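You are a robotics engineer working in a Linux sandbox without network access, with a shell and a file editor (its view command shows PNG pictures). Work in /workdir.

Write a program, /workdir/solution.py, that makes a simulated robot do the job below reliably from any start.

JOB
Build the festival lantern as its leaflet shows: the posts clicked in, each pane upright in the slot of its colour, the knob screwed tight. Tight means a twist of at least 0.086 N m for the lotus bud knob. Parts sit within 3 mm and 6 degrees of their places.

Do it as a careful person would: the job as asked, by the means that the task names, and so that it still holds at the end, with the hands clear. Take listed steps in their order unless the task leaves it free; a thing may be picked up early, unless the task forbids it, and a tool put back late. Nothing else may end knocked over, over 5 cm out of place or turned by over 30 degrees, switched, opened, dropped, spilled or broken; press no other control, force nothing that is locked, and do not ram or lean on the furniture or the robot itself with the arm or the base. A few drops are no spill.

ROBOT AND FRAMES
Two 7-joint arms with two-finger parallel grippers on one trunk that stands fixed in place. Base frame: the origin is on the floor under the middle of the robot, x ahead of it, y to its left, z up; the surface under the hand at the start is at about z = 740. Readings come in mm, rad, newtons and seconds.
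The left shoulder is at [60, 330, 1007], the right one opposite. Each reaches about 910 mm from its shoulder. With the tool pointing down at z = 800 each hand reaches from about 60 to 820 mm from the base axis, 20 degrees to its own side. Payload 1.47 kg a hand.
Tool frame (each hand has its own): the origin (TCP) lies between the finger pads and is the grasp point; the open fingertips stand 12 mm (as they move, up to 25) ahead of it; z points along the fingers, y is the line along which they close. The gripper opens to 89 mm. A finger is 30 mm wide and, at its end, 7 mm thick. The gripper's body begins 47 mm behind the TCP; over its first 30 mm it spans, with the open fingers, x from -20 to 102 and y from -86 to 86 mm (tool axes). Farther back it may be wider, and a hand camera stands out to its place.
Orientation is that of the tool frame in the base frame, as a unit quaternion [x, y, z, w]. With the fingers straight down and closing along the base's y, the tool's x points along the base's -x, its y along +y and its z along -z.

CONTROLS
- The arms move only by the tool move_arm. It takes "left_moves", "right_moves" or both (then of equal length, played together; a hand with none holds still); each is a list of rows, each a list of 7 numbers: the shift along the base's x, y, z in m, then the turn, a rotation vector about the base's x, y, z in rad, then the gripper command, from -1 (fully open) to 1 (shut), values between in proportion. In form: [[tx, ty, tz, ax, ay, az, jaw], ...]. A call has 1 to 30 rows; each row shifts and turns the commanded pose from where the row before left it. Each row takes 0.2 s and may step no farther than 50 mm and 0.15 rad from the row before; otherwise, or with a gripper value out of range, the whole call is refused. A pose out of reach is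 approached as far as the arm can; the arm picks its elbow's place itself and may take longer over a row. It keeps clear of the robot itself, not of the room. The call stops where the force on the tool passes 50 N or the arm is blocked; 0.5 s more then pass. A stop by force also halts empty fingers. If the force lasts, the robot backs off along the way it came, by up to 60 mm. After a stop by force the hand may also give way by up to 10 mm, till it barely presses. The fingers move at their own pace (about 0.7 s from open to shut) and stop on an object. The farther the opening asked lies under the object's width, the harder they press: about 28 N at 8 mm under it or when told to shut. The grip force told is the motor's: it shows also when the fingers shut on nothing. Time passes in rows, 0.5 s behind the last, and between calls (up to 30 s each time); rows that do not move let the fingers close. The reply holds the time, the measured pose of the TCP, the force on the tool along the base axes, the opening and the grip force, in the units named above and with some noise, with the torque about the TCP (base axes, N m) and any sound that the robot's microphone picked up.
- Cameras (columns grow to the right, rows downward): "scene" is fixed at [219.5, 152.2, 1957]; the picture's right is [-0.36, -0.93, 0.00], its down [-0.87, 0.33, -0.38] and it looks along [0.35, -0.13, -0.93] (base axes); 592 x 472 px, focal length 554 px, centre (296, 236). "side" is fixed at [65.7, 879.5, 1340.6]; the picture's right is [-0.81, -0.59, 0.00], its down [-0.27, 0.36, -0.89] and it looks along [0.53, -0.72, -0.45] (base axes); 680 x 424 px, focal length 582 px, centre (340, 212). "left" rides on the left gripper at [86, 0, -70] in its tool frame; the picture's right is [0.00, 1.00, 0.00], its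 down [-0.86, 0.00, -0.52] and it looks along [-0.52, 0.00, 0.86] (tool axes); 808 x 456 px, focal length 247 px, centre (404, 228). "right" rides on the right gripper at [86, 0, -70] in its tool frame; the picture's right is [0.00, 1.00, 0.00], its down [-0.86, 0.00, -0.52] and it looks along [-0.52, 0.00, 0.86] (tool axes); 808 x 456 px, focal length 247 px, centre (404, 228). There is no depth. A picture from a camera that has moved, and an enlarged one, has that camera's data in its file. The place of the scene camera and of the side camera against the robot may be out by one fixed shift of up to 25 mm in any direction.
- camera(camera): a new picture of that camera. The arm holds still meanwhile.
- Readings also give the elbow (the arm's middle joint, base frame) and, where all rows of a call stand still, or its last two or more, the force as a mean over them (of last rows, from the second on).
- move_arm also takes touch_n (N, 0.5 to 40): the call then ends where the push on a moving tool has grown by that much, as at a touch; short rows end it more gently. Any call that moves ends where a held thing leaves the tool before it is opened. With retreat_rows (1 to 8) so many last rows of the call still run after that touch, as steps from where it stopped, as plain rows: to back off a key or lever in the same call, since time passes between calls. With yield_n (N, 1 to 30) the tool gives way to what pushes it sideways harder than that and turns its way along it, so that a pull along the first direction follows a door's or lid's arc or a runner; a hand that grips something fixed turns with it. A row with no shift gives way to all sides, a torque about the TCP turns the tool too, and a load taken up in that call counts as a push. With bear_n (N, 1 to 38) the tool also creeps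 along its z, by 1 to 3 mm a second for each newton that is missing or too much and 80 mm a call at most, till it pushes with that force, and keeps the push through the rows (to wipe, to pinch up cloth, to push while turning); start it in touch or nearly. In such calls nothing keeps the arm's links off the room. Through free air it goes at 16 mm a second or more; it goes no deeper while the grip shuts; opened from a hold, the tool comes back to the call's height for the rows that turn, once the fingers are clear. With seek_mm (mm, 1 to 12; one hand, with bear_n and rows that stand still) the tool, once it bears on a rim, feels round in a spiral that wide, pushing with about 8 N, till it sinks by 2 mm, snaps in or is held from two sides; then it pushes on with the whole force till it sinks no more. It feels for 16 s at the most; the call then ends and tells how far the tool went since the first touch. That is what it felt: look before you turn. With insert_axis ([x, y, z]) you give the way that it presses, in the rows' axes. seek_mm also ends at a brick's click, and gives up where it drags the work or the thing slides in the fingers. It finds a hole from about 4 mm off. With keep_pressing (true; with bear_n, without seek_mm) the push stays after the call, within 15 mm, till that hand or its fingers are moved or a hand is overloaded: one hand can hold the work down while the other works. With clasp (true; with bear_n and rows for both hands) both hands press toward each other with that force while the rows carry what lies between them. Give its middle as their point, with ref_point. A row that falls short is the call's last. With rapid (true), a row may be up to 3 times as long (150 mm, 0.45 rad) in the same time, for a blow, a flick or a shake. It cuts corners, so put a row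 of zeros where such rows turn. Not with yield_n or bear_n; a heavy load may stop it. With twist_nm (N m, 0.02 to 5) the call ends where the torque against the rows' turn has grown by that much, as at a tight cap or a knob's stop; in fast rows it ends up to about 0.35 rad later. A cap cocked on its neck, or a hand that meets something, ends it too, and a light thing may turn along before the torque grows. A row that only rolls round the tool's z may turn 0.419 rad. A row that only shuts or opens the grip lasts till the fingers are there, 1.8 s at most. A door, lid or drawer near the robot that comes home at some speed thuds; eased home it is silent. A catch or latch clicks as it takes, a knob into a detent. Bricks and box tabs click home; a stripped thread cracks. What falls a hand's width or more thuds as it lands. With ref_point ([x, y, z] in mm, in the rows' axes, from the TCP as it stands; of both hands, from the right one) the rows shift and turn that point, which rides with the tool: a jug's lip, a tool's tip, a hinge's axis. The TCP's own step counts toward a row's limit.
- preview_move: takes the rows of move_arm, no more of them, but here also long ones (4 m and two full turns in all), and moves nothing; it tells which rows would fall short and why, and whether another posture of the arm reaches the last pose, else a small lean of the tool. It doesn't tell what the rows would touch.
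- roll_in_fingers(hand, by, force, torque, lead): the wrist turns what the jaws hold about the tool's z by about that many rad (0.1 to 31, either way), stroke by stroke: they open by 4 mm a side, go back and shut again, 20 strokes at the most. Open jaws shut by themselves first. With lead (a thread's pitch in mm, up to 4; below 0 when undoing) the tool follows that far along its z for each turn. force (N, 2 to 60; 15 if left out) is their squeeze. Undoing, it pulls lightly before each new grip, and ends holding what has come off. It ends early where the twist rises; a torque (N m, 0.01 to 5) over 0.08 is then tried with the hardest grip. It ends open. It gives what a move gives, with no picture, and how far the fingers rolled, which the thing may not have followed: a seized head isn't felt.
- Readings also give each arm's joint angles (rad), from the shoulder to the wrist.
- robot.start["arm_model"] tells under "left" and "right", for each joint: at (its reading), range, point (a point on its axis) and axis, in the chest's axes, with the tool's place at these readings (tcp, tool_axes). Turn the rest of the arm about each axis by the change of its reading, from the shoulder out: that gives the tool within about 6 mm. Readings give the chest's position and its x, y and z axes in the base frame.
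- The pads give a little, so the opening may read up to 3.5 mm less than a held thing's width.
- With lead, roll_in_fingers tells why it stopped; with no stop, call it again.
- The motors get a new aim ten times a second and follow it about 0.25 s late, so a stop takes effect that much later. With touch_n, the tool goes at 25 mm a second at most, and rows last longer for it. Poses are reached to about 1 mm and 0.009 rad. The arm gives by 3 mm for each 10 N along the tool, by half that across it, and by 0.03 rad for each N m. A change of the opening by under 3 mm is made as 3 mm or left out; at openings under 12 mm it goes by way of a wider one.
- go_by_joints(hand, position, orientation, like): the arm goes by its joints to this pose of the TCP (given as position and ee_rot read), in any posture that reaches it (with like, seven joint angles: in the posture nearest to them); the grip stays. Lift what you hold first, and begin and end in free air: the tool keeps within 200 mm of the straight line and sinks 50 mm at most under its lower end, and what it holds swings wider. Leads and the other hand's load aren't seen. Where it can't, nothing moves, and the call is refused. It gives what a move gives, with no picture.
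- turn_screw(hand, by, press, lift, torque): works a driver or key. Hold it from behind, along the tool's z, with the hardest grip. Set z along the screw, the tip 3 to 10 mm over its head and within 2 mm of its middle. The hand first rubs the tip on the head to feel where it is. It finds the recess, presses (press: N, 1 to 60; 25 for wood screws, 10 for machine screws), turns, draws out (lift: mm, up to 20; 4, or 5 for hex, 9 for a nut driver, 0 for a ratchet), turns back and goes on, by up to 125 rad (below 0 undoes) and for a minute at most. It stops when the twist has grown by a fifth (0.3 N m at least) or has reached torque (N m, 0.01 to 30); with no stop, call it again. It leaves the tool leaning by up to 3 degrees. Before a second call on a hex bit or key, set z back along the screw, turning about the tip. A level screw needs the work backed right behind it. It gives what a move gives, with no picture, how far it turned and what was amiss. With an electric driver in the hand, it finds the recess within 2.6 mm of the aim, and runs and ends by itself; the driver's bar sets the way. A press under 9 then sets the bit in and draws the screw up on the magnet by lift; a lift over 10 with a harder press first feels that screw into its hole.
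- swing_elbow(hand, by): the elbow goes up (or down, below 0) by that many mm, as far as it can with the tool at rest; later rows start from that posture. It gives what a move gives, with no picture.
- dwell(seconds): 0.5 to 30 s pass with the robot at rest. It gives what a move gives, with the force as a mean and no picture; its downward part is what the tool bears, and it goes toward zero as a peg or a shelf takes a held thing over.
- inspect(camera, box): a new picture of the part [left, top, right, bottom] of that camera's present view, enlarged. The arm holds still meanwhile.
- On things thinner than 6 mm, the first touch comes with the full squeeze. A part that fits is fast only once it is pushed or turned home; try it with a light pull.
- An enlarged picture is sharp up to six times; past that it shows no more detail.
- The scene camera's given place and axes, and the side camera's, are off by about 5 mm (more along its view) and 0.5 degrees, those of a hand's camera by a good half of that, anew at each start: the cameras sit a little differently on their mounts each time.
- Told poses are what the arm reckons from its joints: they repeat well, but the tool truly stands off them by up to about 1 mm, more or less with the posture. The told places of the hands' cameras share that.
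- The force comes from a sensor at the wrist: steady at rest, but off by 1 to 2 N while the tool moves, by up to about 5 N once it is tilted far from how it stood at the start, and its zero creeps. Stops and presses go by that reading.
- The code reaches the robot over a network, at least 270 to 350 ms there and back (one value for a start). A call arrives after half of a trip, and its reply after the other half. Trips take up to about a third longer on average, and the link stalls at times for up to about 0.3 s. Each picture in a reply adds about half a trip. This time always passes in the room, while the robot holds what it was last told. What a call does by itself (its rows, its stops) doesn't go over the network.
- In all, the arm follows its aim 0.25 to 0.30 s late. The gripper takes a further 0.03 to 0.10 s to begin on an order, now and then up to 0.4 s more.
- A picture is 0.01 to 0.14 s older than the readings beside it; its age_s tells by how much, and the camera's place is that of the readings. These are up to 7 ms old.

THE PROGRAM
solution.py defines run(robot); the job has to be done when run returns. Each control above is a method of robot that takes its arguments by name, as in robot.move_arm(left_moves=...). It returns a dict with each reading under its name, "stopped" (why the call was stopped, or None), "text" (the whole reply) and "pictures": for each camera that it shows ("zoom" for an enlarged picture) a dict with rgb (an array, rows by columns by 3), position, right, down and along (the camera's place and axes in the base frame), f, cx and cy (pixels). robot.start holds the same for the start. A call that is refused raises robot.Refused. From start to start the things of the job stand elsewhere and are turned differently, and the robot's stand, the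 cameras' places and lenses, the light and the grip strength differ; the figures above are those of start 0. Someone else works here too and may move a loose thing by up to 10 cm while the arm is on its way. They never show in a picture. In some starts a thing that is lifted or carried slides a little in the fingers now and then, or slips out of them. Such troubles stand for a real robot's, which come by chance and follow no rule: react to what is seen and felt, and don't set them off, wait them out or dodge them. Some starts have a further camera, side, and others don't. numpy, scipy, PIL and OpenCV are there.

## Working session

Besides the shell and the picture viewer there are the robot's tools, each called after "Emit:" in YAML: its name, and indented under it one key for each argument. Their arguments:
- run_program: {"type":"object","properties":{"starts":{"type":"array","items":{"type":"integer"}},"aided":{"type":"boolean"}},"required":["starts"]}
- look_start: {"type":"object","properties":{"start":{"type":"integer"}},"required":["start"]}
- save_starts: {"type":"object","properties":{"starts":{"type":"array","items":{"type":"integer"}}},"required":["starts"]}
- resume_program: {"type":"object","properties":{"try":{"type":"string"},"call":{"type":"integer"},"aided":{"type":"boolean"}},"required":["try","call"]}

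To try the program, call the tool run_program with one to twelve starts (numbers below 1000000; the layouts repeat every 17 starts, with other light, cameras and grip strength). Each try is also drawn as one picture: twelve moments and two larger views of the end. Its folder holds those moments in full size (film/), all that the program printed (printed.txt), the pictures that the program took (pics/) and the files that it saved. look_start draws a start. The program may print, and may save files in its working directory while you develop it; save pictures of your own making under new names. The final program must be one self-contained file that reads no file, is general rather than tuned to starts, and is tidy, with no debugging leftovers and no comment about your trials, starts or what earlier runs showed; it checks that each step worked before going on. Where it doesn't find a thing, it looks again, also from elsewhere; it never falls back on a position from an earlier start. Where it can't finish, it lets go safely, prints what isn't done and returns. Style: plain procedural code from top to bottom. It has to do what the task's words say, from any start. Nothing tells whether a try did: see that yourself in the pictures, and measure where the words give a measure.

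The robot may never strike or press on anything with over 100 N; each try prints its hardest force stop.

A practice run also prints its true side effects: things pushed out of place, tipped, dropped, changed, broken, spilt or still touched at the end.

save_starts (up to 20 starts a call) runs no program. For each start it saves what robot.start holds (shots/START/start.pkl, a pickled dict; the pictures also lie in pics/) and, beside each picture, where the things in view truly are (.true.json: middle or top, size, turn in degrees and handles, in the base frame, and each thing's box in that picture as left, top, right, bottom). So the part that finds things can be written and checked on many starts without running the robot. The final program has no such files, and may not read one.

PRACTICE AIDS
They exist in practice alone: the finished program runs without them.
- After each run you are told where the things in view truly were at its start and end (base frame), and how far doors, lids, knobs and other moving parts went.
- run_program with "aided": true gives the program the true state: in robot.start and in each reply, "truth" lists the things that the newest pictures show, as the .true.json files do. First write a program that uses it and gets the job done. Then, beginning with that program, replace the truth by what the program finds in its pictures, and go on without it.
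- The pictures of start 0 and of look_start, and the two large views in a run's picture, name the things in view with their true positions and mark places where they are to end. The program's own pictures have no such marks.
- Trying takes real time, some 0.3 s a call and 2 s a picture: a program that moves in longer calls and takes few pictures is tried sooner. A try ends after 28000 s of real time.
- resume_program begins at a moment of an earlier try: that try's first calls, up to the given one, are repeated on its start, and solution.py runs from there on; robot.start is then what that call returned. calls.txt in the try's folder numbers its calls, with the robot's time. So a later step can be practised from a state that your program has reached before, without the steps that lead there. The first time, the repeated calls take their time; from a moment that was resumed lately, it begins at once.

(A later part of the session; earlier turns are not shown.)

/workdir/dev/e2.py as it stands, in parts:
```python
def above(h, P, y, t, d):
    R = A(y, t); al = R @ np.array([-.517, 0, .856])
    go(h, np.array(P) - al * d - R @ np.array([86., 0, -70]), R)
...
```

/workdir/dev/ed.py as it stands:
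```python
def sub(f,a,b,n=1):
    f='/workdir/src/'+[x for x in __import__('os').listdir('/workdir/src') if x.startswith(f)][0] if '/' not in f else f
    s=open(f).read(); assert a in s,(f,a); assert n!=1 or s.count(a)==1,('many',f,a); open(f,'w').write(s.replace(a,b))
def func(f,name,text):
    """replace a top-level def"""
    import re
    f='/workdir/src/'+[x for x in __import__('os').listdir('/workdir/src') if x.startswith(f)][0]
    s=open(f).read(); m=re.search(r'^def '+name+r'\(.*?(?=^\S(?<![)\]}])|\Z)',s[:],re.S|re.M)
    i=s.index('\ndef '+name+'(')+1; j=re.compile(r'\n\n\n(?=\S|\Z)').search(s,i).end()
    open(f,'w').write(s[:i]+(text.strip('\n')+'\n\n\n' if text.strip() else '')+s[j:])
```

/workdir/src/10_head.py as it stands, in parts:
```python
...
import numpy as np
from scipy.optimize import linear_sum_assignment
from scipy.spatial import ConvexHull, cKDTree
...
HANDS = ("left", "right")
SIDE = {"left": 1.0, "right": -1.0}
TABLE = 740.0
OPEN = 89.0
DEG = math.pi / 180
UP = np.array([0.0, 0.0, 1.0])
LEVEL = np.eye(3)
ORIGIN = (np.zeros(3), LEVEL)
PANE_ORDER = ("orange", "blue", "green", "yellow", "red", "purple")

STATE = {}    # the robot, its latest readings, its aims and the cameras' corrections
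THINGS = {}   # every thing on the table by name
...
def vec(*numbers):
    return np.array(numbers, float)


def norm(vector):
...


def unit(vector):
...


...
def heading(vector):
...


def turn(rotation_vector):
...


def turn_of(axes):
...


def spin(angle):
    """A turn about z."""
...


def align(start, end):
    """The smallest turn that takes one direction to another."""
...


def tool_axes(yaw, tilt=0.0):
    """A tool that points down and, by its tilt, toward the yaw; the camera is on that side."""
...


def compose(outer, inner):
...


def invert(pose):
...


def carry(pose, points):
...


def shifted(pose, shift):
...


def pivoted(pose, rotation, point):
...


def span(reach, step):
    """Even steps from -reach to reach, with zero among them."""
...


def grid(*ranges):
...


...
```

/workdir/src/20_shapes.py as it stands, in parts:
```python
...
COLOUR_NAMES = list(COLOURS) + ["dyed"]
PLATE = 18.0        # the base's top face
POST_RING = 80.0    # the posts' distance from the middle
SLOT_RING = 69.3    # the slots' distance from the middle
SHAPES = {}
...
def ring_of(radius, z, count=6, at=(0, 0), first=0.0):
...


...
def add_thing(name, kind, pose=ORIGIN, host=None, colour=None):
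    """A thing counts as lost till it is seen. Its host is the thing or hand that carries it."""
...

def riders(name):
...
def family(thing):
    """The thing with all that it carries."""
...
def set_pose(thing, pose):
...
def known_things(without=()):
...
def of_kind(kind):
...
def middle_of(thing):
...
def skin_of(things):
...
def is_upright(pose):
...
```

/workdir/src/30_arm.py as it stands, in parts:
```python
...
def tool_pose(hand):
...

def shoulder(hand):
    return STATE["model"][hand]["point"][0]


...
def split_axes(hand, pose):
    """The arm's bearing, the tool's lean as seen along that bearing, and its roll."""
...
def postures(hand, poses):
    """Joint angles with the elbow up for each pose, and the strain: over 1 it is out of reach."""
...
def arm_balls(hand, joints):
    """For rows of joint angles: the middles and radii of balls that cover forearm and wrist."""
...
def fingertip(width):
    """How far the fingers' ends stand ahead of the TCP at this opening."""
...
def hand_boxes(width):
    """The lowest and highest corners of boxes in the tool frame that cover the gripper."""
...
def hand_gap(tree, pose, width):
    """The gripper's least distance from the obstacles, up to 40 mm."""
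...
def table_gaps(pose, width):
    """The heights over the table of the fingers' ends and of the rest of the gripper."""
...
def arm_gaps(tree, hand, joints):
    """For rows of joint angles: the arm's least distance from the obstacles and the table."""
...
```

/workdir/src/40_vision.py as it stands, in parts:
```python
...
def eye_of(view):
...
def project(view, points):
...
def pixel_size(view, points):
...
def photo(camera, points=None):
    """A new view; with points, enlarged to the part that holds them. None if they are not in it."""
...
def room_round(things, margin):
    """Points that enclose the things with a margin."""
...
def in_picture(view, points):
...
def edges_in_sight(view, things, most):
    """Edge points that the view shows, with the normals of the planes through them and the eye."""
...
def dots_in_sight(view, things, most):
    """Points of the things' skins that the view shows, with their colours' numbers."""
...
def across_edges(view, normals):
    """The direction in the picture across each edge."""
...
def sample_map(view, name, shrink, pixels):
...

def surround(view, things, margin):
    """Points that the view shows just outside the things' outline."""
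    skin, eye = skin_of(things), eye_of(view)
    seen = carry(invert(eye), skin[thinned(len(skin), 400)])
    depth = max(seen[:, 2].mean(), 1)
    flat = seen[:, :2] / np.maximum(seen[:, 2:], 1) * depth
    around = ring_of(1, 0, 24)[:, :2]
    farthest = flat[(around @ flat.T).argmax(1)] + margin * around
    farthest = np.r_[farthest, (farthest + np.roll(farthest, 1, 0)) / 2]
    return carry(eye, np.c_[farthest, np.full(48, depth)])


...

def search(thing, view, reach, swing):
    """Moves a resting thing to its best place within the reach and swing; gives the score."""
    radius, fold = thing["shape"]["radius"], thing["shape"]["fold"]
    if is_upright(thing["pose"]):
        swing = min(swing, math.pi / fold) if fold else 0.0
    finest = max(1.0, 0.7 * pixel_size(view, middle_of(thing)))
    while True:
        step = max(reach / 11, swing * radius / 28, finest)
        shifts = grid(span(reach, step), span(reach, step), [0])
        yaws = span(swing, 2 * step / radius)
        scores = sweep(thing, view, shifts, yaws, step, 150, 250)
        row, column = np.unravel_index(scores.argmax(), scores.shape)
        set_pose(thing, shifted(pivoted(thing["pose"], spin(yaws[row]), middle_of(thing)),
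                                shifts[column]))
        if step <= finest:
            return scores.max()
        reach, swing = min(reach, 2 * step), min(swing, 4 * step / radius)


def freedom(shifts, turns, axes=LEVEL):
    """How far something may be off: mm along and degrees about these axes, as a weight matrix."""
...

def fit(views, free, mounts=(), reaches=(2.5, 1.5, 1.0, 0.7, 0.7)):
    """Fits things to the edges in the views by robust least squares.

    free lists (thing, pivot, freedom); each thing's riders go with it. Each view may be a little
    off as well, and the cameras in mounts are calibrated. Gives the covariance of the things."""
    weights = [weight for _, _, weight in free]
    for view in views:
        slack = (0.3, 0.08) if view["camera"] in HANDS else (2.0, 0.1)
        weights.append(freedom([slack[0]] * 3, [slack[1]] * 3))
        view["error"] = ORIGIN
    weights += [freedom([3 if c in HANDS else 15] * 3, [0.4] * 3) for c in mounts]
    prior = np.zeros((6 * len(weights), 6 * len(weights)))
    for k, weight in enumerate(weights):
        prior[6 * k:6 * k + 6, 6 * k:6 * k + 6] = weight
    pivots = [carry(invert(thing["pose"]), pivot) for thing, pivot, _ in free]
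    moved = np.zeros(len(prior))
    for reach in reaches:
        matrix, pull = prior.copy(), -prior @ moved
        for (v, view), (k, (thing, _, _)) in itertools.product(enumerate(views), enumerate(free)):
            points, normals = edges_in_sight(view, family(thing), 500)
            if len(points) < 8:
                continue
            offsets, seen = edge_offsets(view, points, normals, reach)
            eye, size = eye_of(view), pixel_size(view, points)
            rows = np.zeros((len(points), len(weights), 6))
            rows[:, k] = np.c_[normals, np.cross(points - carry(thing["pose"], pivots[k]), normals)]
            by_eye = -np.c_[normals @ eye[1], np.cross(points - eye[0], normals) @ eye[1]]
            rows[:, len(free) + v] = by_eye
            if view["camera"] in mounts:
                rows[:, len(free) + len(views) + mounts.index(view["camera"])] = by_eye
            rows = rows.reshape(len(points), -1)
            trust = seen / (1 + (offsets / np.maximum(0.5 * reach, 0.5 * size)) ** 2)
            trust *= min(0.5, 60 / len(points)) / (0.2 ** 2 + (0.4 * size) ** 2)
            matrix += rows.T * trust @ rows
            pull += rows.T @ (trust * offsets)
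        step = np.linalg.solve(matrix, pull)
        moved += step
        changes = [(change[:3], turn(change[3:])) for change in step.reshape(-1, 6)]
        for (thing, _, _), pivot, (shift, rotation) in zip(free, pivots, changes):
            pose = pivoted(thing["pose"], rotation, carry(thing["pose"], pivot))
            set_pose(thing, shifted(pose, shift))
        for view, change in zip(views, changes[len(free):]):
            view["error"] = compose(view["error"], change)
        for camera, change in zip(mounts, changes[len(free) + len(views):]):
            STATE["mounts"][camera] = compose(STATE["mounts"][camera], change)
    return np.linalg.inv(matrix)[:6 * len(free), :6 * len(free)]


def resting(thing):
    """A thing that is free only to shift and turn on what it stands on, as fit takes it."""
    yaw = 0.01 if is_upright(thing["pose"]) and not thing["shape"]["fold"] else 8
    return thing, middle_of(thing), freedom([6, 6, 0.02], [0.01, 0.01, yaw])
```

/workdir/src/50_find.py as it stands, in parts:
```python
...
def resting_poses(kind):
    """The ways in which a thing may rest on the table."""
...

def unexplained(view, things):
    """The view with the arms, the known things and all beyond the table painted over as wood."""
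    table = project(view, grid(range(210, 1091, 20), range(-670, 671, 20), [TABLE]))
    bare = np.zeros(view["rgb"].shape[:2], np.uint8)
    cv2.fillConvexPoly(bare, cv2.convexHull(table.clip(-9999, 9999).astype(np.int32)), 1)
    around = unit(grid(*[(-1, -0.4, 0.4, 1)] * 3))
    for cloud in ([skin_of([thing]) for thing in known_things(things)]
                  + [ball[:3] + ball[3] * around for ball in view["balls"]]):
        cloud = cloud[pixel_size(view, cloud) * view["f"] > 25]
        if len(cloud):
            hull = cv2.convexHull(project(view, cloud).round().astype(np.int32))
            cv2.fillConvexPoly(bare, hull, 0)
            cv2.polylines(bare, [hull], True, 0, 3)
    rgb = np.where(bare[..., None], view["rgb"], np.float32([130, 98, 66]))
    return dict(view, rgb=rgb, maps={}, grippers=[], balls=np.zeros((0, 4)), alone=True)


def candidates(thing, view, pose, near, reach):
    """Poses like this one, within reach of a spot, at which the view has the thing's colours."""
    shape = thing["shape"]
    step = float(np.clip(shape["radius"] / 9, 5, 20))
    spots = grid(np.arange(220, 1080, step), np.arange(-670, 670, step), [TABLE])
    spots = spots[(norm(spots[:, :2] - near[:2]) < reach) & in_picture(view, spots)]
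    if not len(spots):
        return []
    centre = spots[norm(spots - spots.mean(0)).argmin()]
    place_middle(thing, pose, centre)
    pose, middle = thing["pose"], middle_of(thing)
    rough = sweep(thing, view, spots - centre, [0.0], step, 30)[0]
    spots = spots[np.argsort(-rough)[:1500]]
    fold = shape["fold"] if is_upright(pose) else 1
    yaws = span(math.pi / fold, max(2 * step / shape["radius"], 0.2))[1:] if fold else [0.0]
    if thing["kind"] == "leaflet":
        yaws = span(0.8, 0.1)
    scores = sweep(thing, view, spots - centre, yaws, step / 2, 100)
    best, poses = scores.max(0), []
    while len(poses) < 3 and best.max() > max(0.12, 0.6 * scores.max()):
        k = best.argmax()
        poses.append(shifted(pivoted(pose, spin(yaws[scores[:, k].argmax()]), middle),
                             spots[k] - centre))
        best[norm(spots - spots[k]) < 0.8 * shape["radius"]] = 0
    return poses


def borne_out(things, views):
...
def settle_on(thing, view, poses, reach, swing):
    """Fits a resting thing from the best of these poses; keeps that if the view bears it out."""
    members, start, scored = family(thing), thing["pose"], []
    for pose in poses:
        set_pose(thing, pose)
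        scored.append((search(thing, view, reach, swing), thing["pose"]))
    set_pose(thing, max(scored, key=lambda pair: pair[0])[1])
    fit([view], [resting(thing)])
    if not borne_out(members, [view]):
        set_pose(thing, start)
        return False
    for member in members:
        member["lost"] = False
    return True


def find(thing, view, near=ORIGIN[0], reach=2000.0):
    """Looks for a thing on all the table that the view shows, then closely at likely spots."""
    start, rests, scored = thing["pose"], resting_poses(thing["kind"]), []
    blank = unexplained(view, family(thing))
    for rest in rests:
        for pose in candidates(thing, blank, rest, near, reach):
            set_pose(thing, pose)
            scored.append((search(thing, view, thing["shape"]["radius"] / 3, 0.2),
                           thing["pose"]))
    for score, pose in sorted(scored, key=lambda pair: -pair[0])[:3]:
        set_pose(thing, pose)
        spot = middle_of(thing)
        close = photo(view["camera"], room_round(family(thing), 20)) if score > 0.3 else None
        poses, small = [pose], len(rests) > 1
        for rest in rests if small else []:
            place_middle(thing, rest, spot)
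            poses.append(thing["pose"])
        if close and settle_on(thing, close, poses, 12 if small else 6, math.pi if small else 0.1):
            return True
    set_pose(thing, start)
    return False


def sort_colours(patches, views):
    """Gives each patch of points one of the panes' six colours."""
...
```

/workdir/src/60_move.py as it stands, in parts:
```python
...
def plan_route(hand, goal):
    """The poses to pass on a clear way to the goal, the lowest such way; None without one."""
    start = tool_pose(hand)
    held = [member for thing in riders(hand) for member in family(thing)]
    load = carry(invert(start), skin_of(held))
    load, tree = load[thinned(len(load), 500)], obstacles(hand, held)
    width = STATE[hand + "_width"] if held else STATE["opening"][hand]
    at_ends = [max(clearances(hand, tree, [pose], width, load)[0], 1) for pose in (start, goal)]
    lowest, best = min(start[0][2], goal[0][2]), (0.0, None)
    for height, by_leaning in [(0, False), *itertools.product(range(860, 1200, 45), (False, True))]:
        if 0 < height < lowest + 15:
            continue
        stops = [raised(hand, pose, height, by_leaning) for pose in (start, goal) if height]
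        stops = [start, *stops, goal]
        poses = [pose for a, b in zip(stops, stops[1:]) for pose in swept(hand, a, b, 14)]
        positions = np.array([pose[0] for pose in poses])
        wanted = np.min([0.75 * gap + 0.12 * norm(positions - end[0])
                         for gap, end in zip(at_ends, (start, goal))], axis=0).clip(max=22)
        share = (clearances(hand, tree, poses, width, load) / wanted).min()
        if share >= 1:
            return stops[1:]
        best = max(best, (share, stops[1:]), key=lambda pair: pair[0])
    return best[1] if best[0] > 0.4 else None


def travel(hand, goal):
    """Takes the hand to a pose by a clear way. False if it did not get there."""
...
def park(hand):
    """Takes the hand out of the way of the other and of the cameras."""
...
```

```bash
cd /workdir
python3 - <<'E'
exec(open('/workdir/dev/ed.py').read())
func('40','sweep','''
def sweep(thing, view, shifts, turns, step, most_dots, most_edges=0):
    """Scores the thing at each shift and each turn about its pivot."""
    members, start, pivot = family(thing), thing["pose"], pivot_of(thing)
    shrink = max(1, int(step / pixel_size(view, middle_of(thing))))
    scores = np.zeros((len(turns), len(shifts)))
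    for row, rotation in zip(scores, turns):
        set_pose(thing, pivoted(start, turn(rotation), pivot))
        dots, colours = dots_in_sight(view, members, most_dots)
        for colour in set(colours):
            pixels = project(view, dots[colours == colour] + shifts[:, None])
            row += sample_map(view, COLOUR_NAMES[colour], shrink, pixels).sum(1) / (len(dots) + 5)
        if thing["host"] is None:
            pixels = project(view, surround(view, members, 3 + step) + shifts[:, None])
            row += 0.4 * (sample_map(view, "wood", shrink, pixels).mean(1) - 1)
        if most_edges:
            points, normals = edges_in_sight(view, members, most_edges)
            x, y = across_edges(view, normals).T
            field = sample_map(view, "edges", shrink, project(view, points + shifts[:, None]))
            row += (field * np.c_[x * x - y * y, 2 * x * y]).sum((1, 2)) / (len(points) + 10)
    set_pose(thing, start)
    return scores
''')
func('40','search','''
def search(thing, views, reach, swing):
    """Moves a thing to its best place within the reach and swing, and gives the score.

    A resting thing moves in the table's plane, a held one in that of the finger pads."""
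    radius, fold, axes = thing["shape"]["radius"], thing["shape"]["fold"], LEVEL
    if thing["host"] in HANDS:
        axes = tool_pose(thing["host"])[1][:, [2, 0, 1]]
    elif is_upright(thing["pose"]):
        swing = min(swing, math.pi / fold) if fold else 0.0
    finest = max(1.0, 0.7 * pixel_size(views[0], middle_of(thing)))
    while True:
        step = max(reach / 11, swing * radius / 28, finest)
        shifts = grid(span(reach, step), span(reach, step), [0]) @ axes.T
        turns = np.outer(span(swing, 2 * step / radius), axes[:, 2])
        scores = np.mean([sweep(thing, view, shifts, turns, step, 150, 250) for view in views], 0)
        row, column = np.unravel_index(scores.argmax(), scores.shape)
        set_pose(thing, shifted(pivoted(thing["pose"], turn(turns[row]), pivot_of(thing)),
                                shifts[column]))
        if step <= finest:
            return scores.max()
        reach, swing = min(reach, 2 * step), min(swing, 4 * step / radius)
''')
sub('40','''def surround(view''','''def pivot_of(thing):
    """What a thing turns about: the finger pads if it is held, else its middle."""
    if thing["host"] in HANDS:
        return carry(tool_pose(thing["host"]), vec(0, 0, 12))
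    return middle_of(thing)


def surround(view''')
sub('40','def fit(views, free, mounts=(), reaches','def fit(views, free, reaches')
sub('40','''Each view may be a little
    off as well, and the cameras in mounts are calibrated. Gives the covariance of the things."""''','''Each view may be a little
    off as well. Gives the covariance of the things' poses."""''')
sub('40','''    weights += [freedom([3 if c in HANDS else 15] * 3, [0.4] * 3) for c in mounts]
''','')
sub('40','''            by_eye = -np.c_[normals @ eye[1], np.cross(points - eye[0], normals) @ eye[1]]
            rows[:, len(free) + v] = by_eye
            if view["camera"] in mounts:
                rows[:, len(free) + len(views) + mounts.index(view["camera"])] = by_eye
''','''            rows[:, len(free) + v] = -np.c_[normals @ eye[1],
                                            np.cross(points - eye[0], normals) @ eye[1]]
''')
sub('40','''        for camera, change in zip(mounts, changes[len(free) + len(views):]):
            STATE["mounts"][camera] = compose(STATE["mounts"][camera], change)
''','')
sub('40','slack = (0.3, 0.08) if view["camera"] in HANDS else (2.0, 0.1)','slack = (0.1, 0.03) if view["camera"] in HANDS else (2.0, 0.1)')
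sub('40','''    yaw = 0.01 if is_upright(thing["pose"]) and not thing["shape"]["fold"] else 8
    return thing, middle_of(thing), freedom([6, 6, 0.02], [0.01, 0.01, yaw])''','''    yaw = 0.01 if is_upright(thing["pose"]) and not thing["shape"]["fold"] else 8
    return thing, middle_of(thing), freedom([6, 6, 0.3], [0.08, 0.08, yaw])''')
sub('50','''    rough = sweep(thing, view, spots - centre, [0.0], step, 30)[0]''','''    rough = sweep(thing, view, spots - centre, [0 * UP], step, 30)[0]''')
sub('50','sweep(thing, view, spots - centre, yaws, step / 2, 100)','sweep(thing, view, spots - centre, np.outer(yaws, UP), step / 2, 100)')
sub('50','search(thing, view, reach, swing)','search(thing, [view], reach, swing)')
sub('50','search(thing, view, thing["shape"]','search(thing, [view], thing["shape"]')
sub('50','''    members, start, scored = family(thing), thing["pose"], []
    for pose in poses:
        set_pose(thing, pose)
''','''    members, start, scored = family(thing), thing["pose"], []
    for pose in poses:
        set_pose(thing, at_rest(thing, pose))
''')
sub('50','''def unexplained(view''','''def at_rest(thing, pose):
    """The nearest pose to this one in which the thing rests on the table."""
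    rest = max(resting_poses(thing["kind"]), key=lambda rest: -abs(rest[1][2, 2] - pose[1][2, 2]))
    up = pose[1][2]
    if is_upright(rest):
        level = UP
    elif thing["shape"]["fold"]:
        level = np.sign(up[1]) * vec(0, 1, 0)
    else:
        level = unit(up * (1, 1, 0)) * math.sqrt(1 - rest[1][2, 2] ** 2) + rest[1][2, 2] * UP
    return vec(*pose[0][:2], rest[0][2]), pose[1] @ align(level, up)


def unexplained(view''')
sub('10','from scipy.optimize import linear_sum_assignment','from scipy.optimize import least_squares, linear_sum_assignment')
E
cat > src/55_survey.py <<'E'
# ---------------------------------------------------------------- the survey

BLOCK_HOLES = [(hole, LEVEL) for hole in grid((-40, 0, 40), (-20, 20), [5])]
RACK_SLOTS = [(vec(0, 35 * k - 87.5, 6), LEVEL) for k in range(6)]
SOCKETS = [(corner, LEVEL) for corner in ring_of(POST_RING, PLATE)]
SLOTS = [(spin((60 * k + 30) * DEG) @ vec(SLOT_RING, 0, PLATE), spin((60 * k + 120) * DEG))
         for k in range(6)]


def fixed_cameras():
    return [camera for camera in ("scene", "side") if camera in STATE["mounts"]]


def loose_things():
    return [thing for thing in THINGS.values() if thing["host"] is None]


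def list_things():
    for kind in ("leaflet", "base", "roof", "frame", "rack", "block", "drum", "lamp", "knob"):
        add_thing(kind, kind)
    for k, (hole, slot) in enumerate(zip(BLOCK_HOLES, RACK_SLOTS)):
        add_thing(f"post {k + 1}", "post", hole, "block")
        add_thing(f"pane {k + 1}", "pane", slot, "rack")


def lookouts():
    """Views to search in, one after the other: the fixed cameras, then the hands from above."""
    for camera in fixed_cameras():
        yield photo(camera)
    for hand in HANDS:
        park(hand)
    for camera in fixed_cameras():
        yield photo(camera)
    for hand in HANDS:
        for x, y in ((480, 120), (640, 120), (640, 400), (400, 400)):
            if travel(hand, (vec(x, SIDE[hand] * y, 1090), tool_axes(0, 0.5))):
                yield photo(hand)
        park(hand)


def find_lost():
    """Searches for all that is lost, from one place after another."""
    views = lookouts()
    while any(thing["lost"] for thing in loose_things()):
        view = next(views, None)
        if view is None:
            return False
        for thing in loose_things():
            if thing["lost"]:
                find(thing, view)
    return True


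def share_in_sight(view, things):
    """How much of what the view could show of the things is not hidden by anything else."""
    clear = dict(view, grippers=[], balls=np.zeros((0, 4)), alone=True)
    return len(edges_in_sight(view, things, 9999)[0]) / max(
        len(edges_in_sight(clear, things, 9999)[0]), 1) * in_picture(view, skin_of(things)).mean()


def refresh(reach=4.0):
    """Checks in the scene camera that the loose things in sight still are where they were."""
    view = photo("scene")
    for thing in loose_things():
        if thing["lost"] or share_in_sight(view, family(thing)) < 0.7:
            continue
        before = thing["pose"]
        if not settle_on(thing, view, [before], reach, 0.03):
            find(thing, view, middle_of(thing), 140)
        if norm(thing["pose"][0] - before[0]) < 3:
            set_pose(thing, before)


def sight_base(camera):
    """The base's pose as a camera shows it, free in every way, with the weights of that pose."""
    base = THINGS["base"]
    start, view = base["pose"], photo(camera, room_round([base], 30))
    if view is None or share_in_sight(view, [base]) < 0.4:
        return []
    search(base, [view], 35, 0.1)
    spread = fit([view], [(base, base["pose"][0], freedom([15] * 3, [1.5] * 3))],
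                 (3, 2.5, 1.5, 1.0, 0.7, 0.7, 0.7))
    seen, good = base["pose"], borne_out([base], [view])
    set_pose(base, start)
    spread += np.linalg.inv(freedom([0.4] * 3, [0.1] * 3))
    return [(view, compose(invert(eye_of(view)), seen), np.linalg.cholesky(np.linalg.inv(spread)).T)
            ] if good else []


def solve_mounts(sightings):
    """Sets how each camera really sits, so that all sightings agree on one base on the table."""
    cameras, base = list(STATE["mounts"]), THINGS["base"]
    slack = np.concatenate([[3 if camera in HANDS else 15] * 3 + [0.4 * DEG] * 3
                            for camera in cameras])

    def unpack(numbers):
        mounts = {camera: (six[:3], turn(six[3:]))
                  for camera, six in zip(cameras, (numbers[3:] * slack).reshape(-1, 6))}
        return (vec(*numbers[:2], TABLE), spin(numbers[2] * DEG)), mounts

    def misfits(numbers):
        (position, axes), mounts = unpack(numbers)
        rows = [numbers[3:]]
        for view, seen, weights in sightings:
            pose = compose(compose(view["told"], mounts[view["camera"]]), seen)
            rows.append(weights @ np.r_[pose[0] - position, turn_of(pose[1] @ axes.T)])
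        return np.concatenate(rows)

    first = np.r_[base["pose"][0][:2], heading(base["pose"][1][:, 0]) / DEG, 0 * slack]
    solution = least_squares(misfits, first)
    if np.abs(solution.fun).max() > 5:
        return False
    pose, STATE["mounts"] = unpack(solution.x)
    shift = (pose[0] - base["pose"][0]) * (1, 1, 0)
    for thing in loose_things():
        set_pose(thing, shifted(thing["pose"], shift))
    set_pose(base, pose)
    return True


def calibrate():
    """Looks at the base with every camera, the hands' from several sides, to learn their mounts."""
    sightings = [sighting for camera in fixed_cameras() for sighting in sight_base(camera)]
    for hand in HANDS:
        toward = (THINGS["base"]["pose"][0] - shoulder(hand)) * (1, 1, 0)
        bearing, count = heading(toward), len(sightings)
        for lean, roll, height in ((0.1, 1.3, 205), (0.7, 0, 190), (0.1, -1.3, 205), (0, 0, 190)):
            spot = shoulder(hand) + unit(toward) * min(norm(toward) - 15, 640 + 120 * lean)
            axes = tool_axes(bearing, lean) @ spin(roll)
            if travel(hand, (vec(*spot[:2], TABLE + height), axes)):
                sightings += sight_base(hand)
        park(hand)
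        if len(sightings) < count + 3:
            return False
    return solve_mounts(sightings)


def read_colours():
    """Tells the panes' colours, and the colours of the base's slots."""
    panes, base = of_kind("pane"), THINGS["base"]
    views = [photo(camera, room_round(panes, 10)) for camera in fixed_cameras()]
    views = [view for view in views if view]
    for view in views:
        fit([view], [resting(THINGS["rack"])])
    fit(views, [in_holder(pane) for pane in panes], (5, 4, 2.5, 1.5, 1.0))
    bar = grid(range(-26, 27, 2), (-1, 0, 1), [118])
    for pane, colour in zip(panes, sort_colours([carry(p["pose"], bar) for p in panes], views)):
        pane["colour"] = colour
    view = photo("scene", room_round([base], 10))
    fit([view], [resting(base)])
    rails = grid(range(-24, 25, 2), (-5.2, 5.2), [11.8])
    patches = [carry(compose(base["pose"], slot), rails) for slot in SLOTS]
    STATE["slots"] = dict(zip(sort_colours(patches, [view]), SLOTS))


def in_holder(thing):
    """A part that stands in a hole or slot with some play, as fit takes it."""
    along = 2.5 if thing["kind"] == "pane" else 0.7
    lean = (4, 0.3, 1.2) if thing["kind"] == "pane" else (2, 2, 0.01)
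    return thing, thing["pose"][0], freedom([along, 0.7, 0.3], lean, thing["pose"][1])


def survey():
    """Finds everything and learns how the cameras sit."""
    list_things()
    for _ in range(3):
        if not find_lost():
            return False
        if calibrate():
            refresh(12)
            read_colours()
            return True
        for thing in THINGS.values():
            thing["lost"] = True
    return False


E
cat > src/70_plan.py <<'E'
# ---------------------------------------------------------------- choosing grips

BACK = 65.0   # how far behind its grip the hand waits and looks

# A round part's width, the height to hold it at, the lowest that the fingers may come, and the
# angles between tool and part's axis; below zero the camera is on the side of the part's foot.
ROUND_GRIPS = {
    "lamp": (30, 22, 10.5, (45, 35, 55, 65, 75, 90)),
    "drum": (54, 27, 4, (0, 20, 35, 50, 62, 72, 90)),
    "post": (12, 115, 60, (0, 15, 30, 45, 90)),
    "frame": (32, 18, 9, (0, 15, 30, 45)),
    "roof": (36, 36, 30.5, (0, 15, 30, 45)),
    "knob": (26.6, 20, -99, (0, -30, 30, 60, -60, 90, -90, 120, -120)),
}


def make_grip(point, yaw, tilt, deep, aside, width, cost):
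    """A grip that has a point of the thing on the pads, so deep behind their ends and so aside."""
    axes = tool_axes(yaw * DEG, tilt * DEG)
    return {"pose": (point - axes @ vec(aside, 0, fingertip(width) - deep), axes), "tilt": tilt,
            "width": width, "opening": min(width + (12 if width < 10 else 18), OPEN), "cost": cost}


def grips_of(kind):
    """The ways to hold a kind of thing, in its own frame, the surest first."""
    grips = []
    if kind == "base":
        for tilt in (0, 30, -30, 45, -45):
            lowest = PLATE + 3 + 15 * math.sin(abs(tilt) * DEG)
            point = carry(SLOTS[0], vec(0, 0, lowest - PLATE))
            grips.append(make_grip(point, 120, tilt, 0, 0, 14.8, abs(tilt) / 100))
    elif kind == "pane":
        for tilt in (0, 15, -15, 30, -30):
            grips.append(make_grip(vec(0, 0, 106), 0, tilt, 17, 0, 5, abs(tilt) / 40))
        for tilt, deep in ((20, 15), (35, 15), (50, 15), (65, 12), (90, 1.5)):
            grips.append(make_grip(vec(0, 0, 98), 90, tilt, deep, 0, 59, 0.6 + tilt / 100))
    else:
        width, height, lowest, tilts = ROUND_GRIPS[kind]
        yaws = (0, 20, 40) if SHAPES[kind]["fold"] else (0,)
        for tilt, yaw, deep, aside in itertools.product(tilts, yaws, (22, 13, 8, 4.5), (0, 5, -5)):
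            if (aside and (kind != "knob" or deep > 8)) or (deep < 8 and tilt != 90) \
                    or (kind == "knob" and deep > 13) or (deep < 22 and lowest > 0 and tilt < 40):
                continue
            c, s = math.cos(tilt * DEG), math.sin(abs(tilt) * DEG)
            point = max(height, lowest + deep * c + 15 * s) * UP
            cost = tilts.index(tilt) * (0.03 if kind == "knob" else 0.15) + 5 / deep + abs(aside) / 25
            grips.append(make_grip(point, yaw, tilt, deep, aside, width, cost))
    return sorted(grips, key=lambda grip: grip["cost"])


def backed(tool, distance=BACK):
    return shifted(tool, -distance * tool[1][:, 2])


def best_stance(hand, tree, thing, pose, rise, grip):
    """The easiest way to have this grip on a thing at a pose, which may be any of those that look
    alike: its cost and that turn of the thing. There must be room to rise and to back off."""
    fold, tools = thing["shape"]["fold"] or 24, []
    for angle in np.arange(fold) * 2 * math.pi / fold:
        tool = compose((pose[0], pose[1] @ spin(angle)), grip["pose"])
        tips, body = table_gaps(tool, grip["width"])
        if tips > 0.7 and body > 8 and tool[1][2, 2] < 0.1 \
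                and norm(carry(tool, vec(0, 0, -247)) - shoulder(hand)) < 735:
            _, lean, roll = split_axes(hand, tool)
            cost = 0.15 * abs(roll) + 0.8 * abs(lean[0]) + 1.5 * max(lean[1], 0)
            if lean[1] < 0.65 and abs(lean[0]) < 1.0:
                tools.append((cost, angle, [tool, shifted(tool, rise * UP), backed(tool)]))
    if not tools:
        return math.inf, 0.0
    joints, strain = postures(hand, [pose for _, _, poses in tools for pose in poses])
    strain, best = strain.reshape(-1, 3).max(1), (math.inf, 0.0)
    costs = np.array([cost for cost, _, _ in tools]) + 1.5 * strain ** 3
    for k in np.argsort(costs):
        if strain[k] > 1 or costs[k] >= best[0]:
            continue
        tool, risen, behind_it = tools[k][2]
        arm = arm_gaps(tree, hand, joints[3 * k:3 * k + 3]).min()
        gap = hand_gap(tree, tool, grip["opening"]) if arm > 4 else 0
        if gap > 1.5:
            gap = min(gap, hand_gap(tree, risen, grip["width"]),
                      *(hand_gap(tree, backed(tool, back), grip["opening"]) for back in (30, BACK)))
        if gap > 1.5:
            cost = costs[k] + 0.12 * max(8 - gap, 0) + 0.05 * max(25 - arm, 0)
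            best = min(best, (cost, tools[k][1]))
    return best


def best_hop(thing, start, end, known):
    """The cheapest hand and grip that serve at two stations: (cost, hand, grip, turn, turn)."""
    best = (math.inf,)
    for (g, grip), hand in itertools.product(enumerate(grips_of(thing["kind"])), HANDS):
        cost, turns = grip["cost"], []
        for station in (start, end):
            key = id(station), hand, g
            if cost >= best[0] or abs(grip["tilt"]) > station.get("steepest", 180):
                break
            if hand not in known:
                known[hand] = obstacles(hand, family(thing), parked=True)
            if key not in known:
                known[key] = best_stance(hand, known[hand], thing, station["pose"],
                                         station["rise"], grip)
            cost += known[key][0]
            turns.append(known[key][1])
        if len(turns) == 2 and cost < best[0]:
            best = cost, hand, grip, *turns
    return best


def free_spot(hand, thing):
    """A clear spot of the table in easy reach of the hand, away from where the lantern grows."""
    skin = skin_of(known_things(family(thing)))
    spots = grid(range(290, 700, 15), range(-600, 601, 15))
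    room = cKDTree(skin[:, :2]).query(spots)[0] - thing["shape"]["radius"]
    room = np.minimum(room, norm(spots - SITE[:2]) - 150 - thing["shape"]["radius"])
    return spots[(room.clip(max=110) - 0.4 * np.abs(norm(spots - shoulder(hand)[:2]) - 470)
                  - 0.1 * np.abs(spots[:, 1] - shoulder(hand)[1])).argmax()]


def way_stations(thing):
    """Places where a thing may be put down, to be taken again by another grip."""
    if thing["kind"] in ("pane", "post"):
        holder, seats = ("rack", RACK_SLOTS) if thing["kind"] == "pane" else ("block", BLOCK_HOLES)
        taken = [rider["pose"][0] for rider in riders(holder)]
        return [{"host": holder, "seat": seat, "pose": compose(THINGS[holder]["pose"], seat),
                 "entry": 17, "rise": 24} for seat in seats
                if all(norm(carry(THINGS[holder]["pose"], seat[0]) - p) > 15 for p in taken)]
    stations = []
    for hand in HANDS:
        spot = free_spot(hand, thing)
        bearing = heading(spot - shoulder(hand)[:2])
        for position, axes in resting_poses(thing["kind"]):
            for yaw in (0,) if is_upright((position, axes)) else (bearing, bearing + math.pi):
                stations.append({"host": None, "entry": 0, "rise": 15,
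                                 "pose": (vec(*spot, position[2] + 1), spin(yaw) @ axes)})
    return stations


def plan_move(thing, goals):
    """The first hop of the cheapest way to one of the goals: (station, hand, grip, turn, turn)."""
    here, known = {"pose": thing["pose"], "rise": rise_of(thing)}, {}

    def onward(start, hops):
        """The cost of the best way on from a station in so many hops, with its first hop."""
        best = math.inf, None
        for station in goals if hops == 1 else stations:
            cost, *hop = best_hop(thing, start, station, known)
            if hops > 1 and cost < best[0]:
                cost += 1.5 + onward(station, hops - 1)[0]
            if cost < best[0]:
                best = cost, (station, *hop)
        return best

    best = onward(here, 1)
    if best[0] > 4 and thing["kind"] != "base":
        stations = way_stations(thing)
        best = min(best, onward(here, 2), key=lambda way: way[0])
        if best[0] > 7:
            best = min(best, onward(here, 3), key=lambda way: way[0])
    return best[1]


def rise_of(thing):
    """How far a thing must be drawn straight up to be free."""
    if thing["kind"] == "base":
        return 0
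    return thing["goal"]["rise"] if in_lantern(thing) else 25 if thing["host"] else 12


def in_lantern(thing):
    return thing["host"] is not None and any(thing is part for part in family(THINGS["base"]))


E
python3 - <<'E'
exec(open('/workdir/dev/ed.py').read())
func('30','obstacles','''
def obstacles(hand, without=(), parked=False):
    """What a hand must keep off: the things' skins and, unless it will be parked, the other arm."""
    clouds, other = [skin_of(known_things(without))], other_hand(hand)
    if not parked:
        middles, radii = arm_balls(other, np.array([STATE[other + "_joint angles"]]))
        around = unit(grid(*[(-1, -0.3, 0.3, 1)] * 3))
        clouds += [middle + (radius + 15) * around for middle, radius in zip(middles[0], radii)]
        clouds += [carry(tool_pose(other), grid(*np.linspace(*box, 3).T))
                   for box in hand_boxes(OPEN)]
    return cKDTree(np.vstack(clouds))
''')
sub('30','''def shoulder(hand):''','''def other_hand(hand):
    return HANDS[1 - HANDS.index(hand)]


def shoulder(hand):''')
sub('10','''PANE_ORDER =''','''SITE = np.array([510.0, 0.0, TABLE])   # where both hands reach all round the lantern
PANE_ORDER =''')
E
```

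```text
(no output)
```

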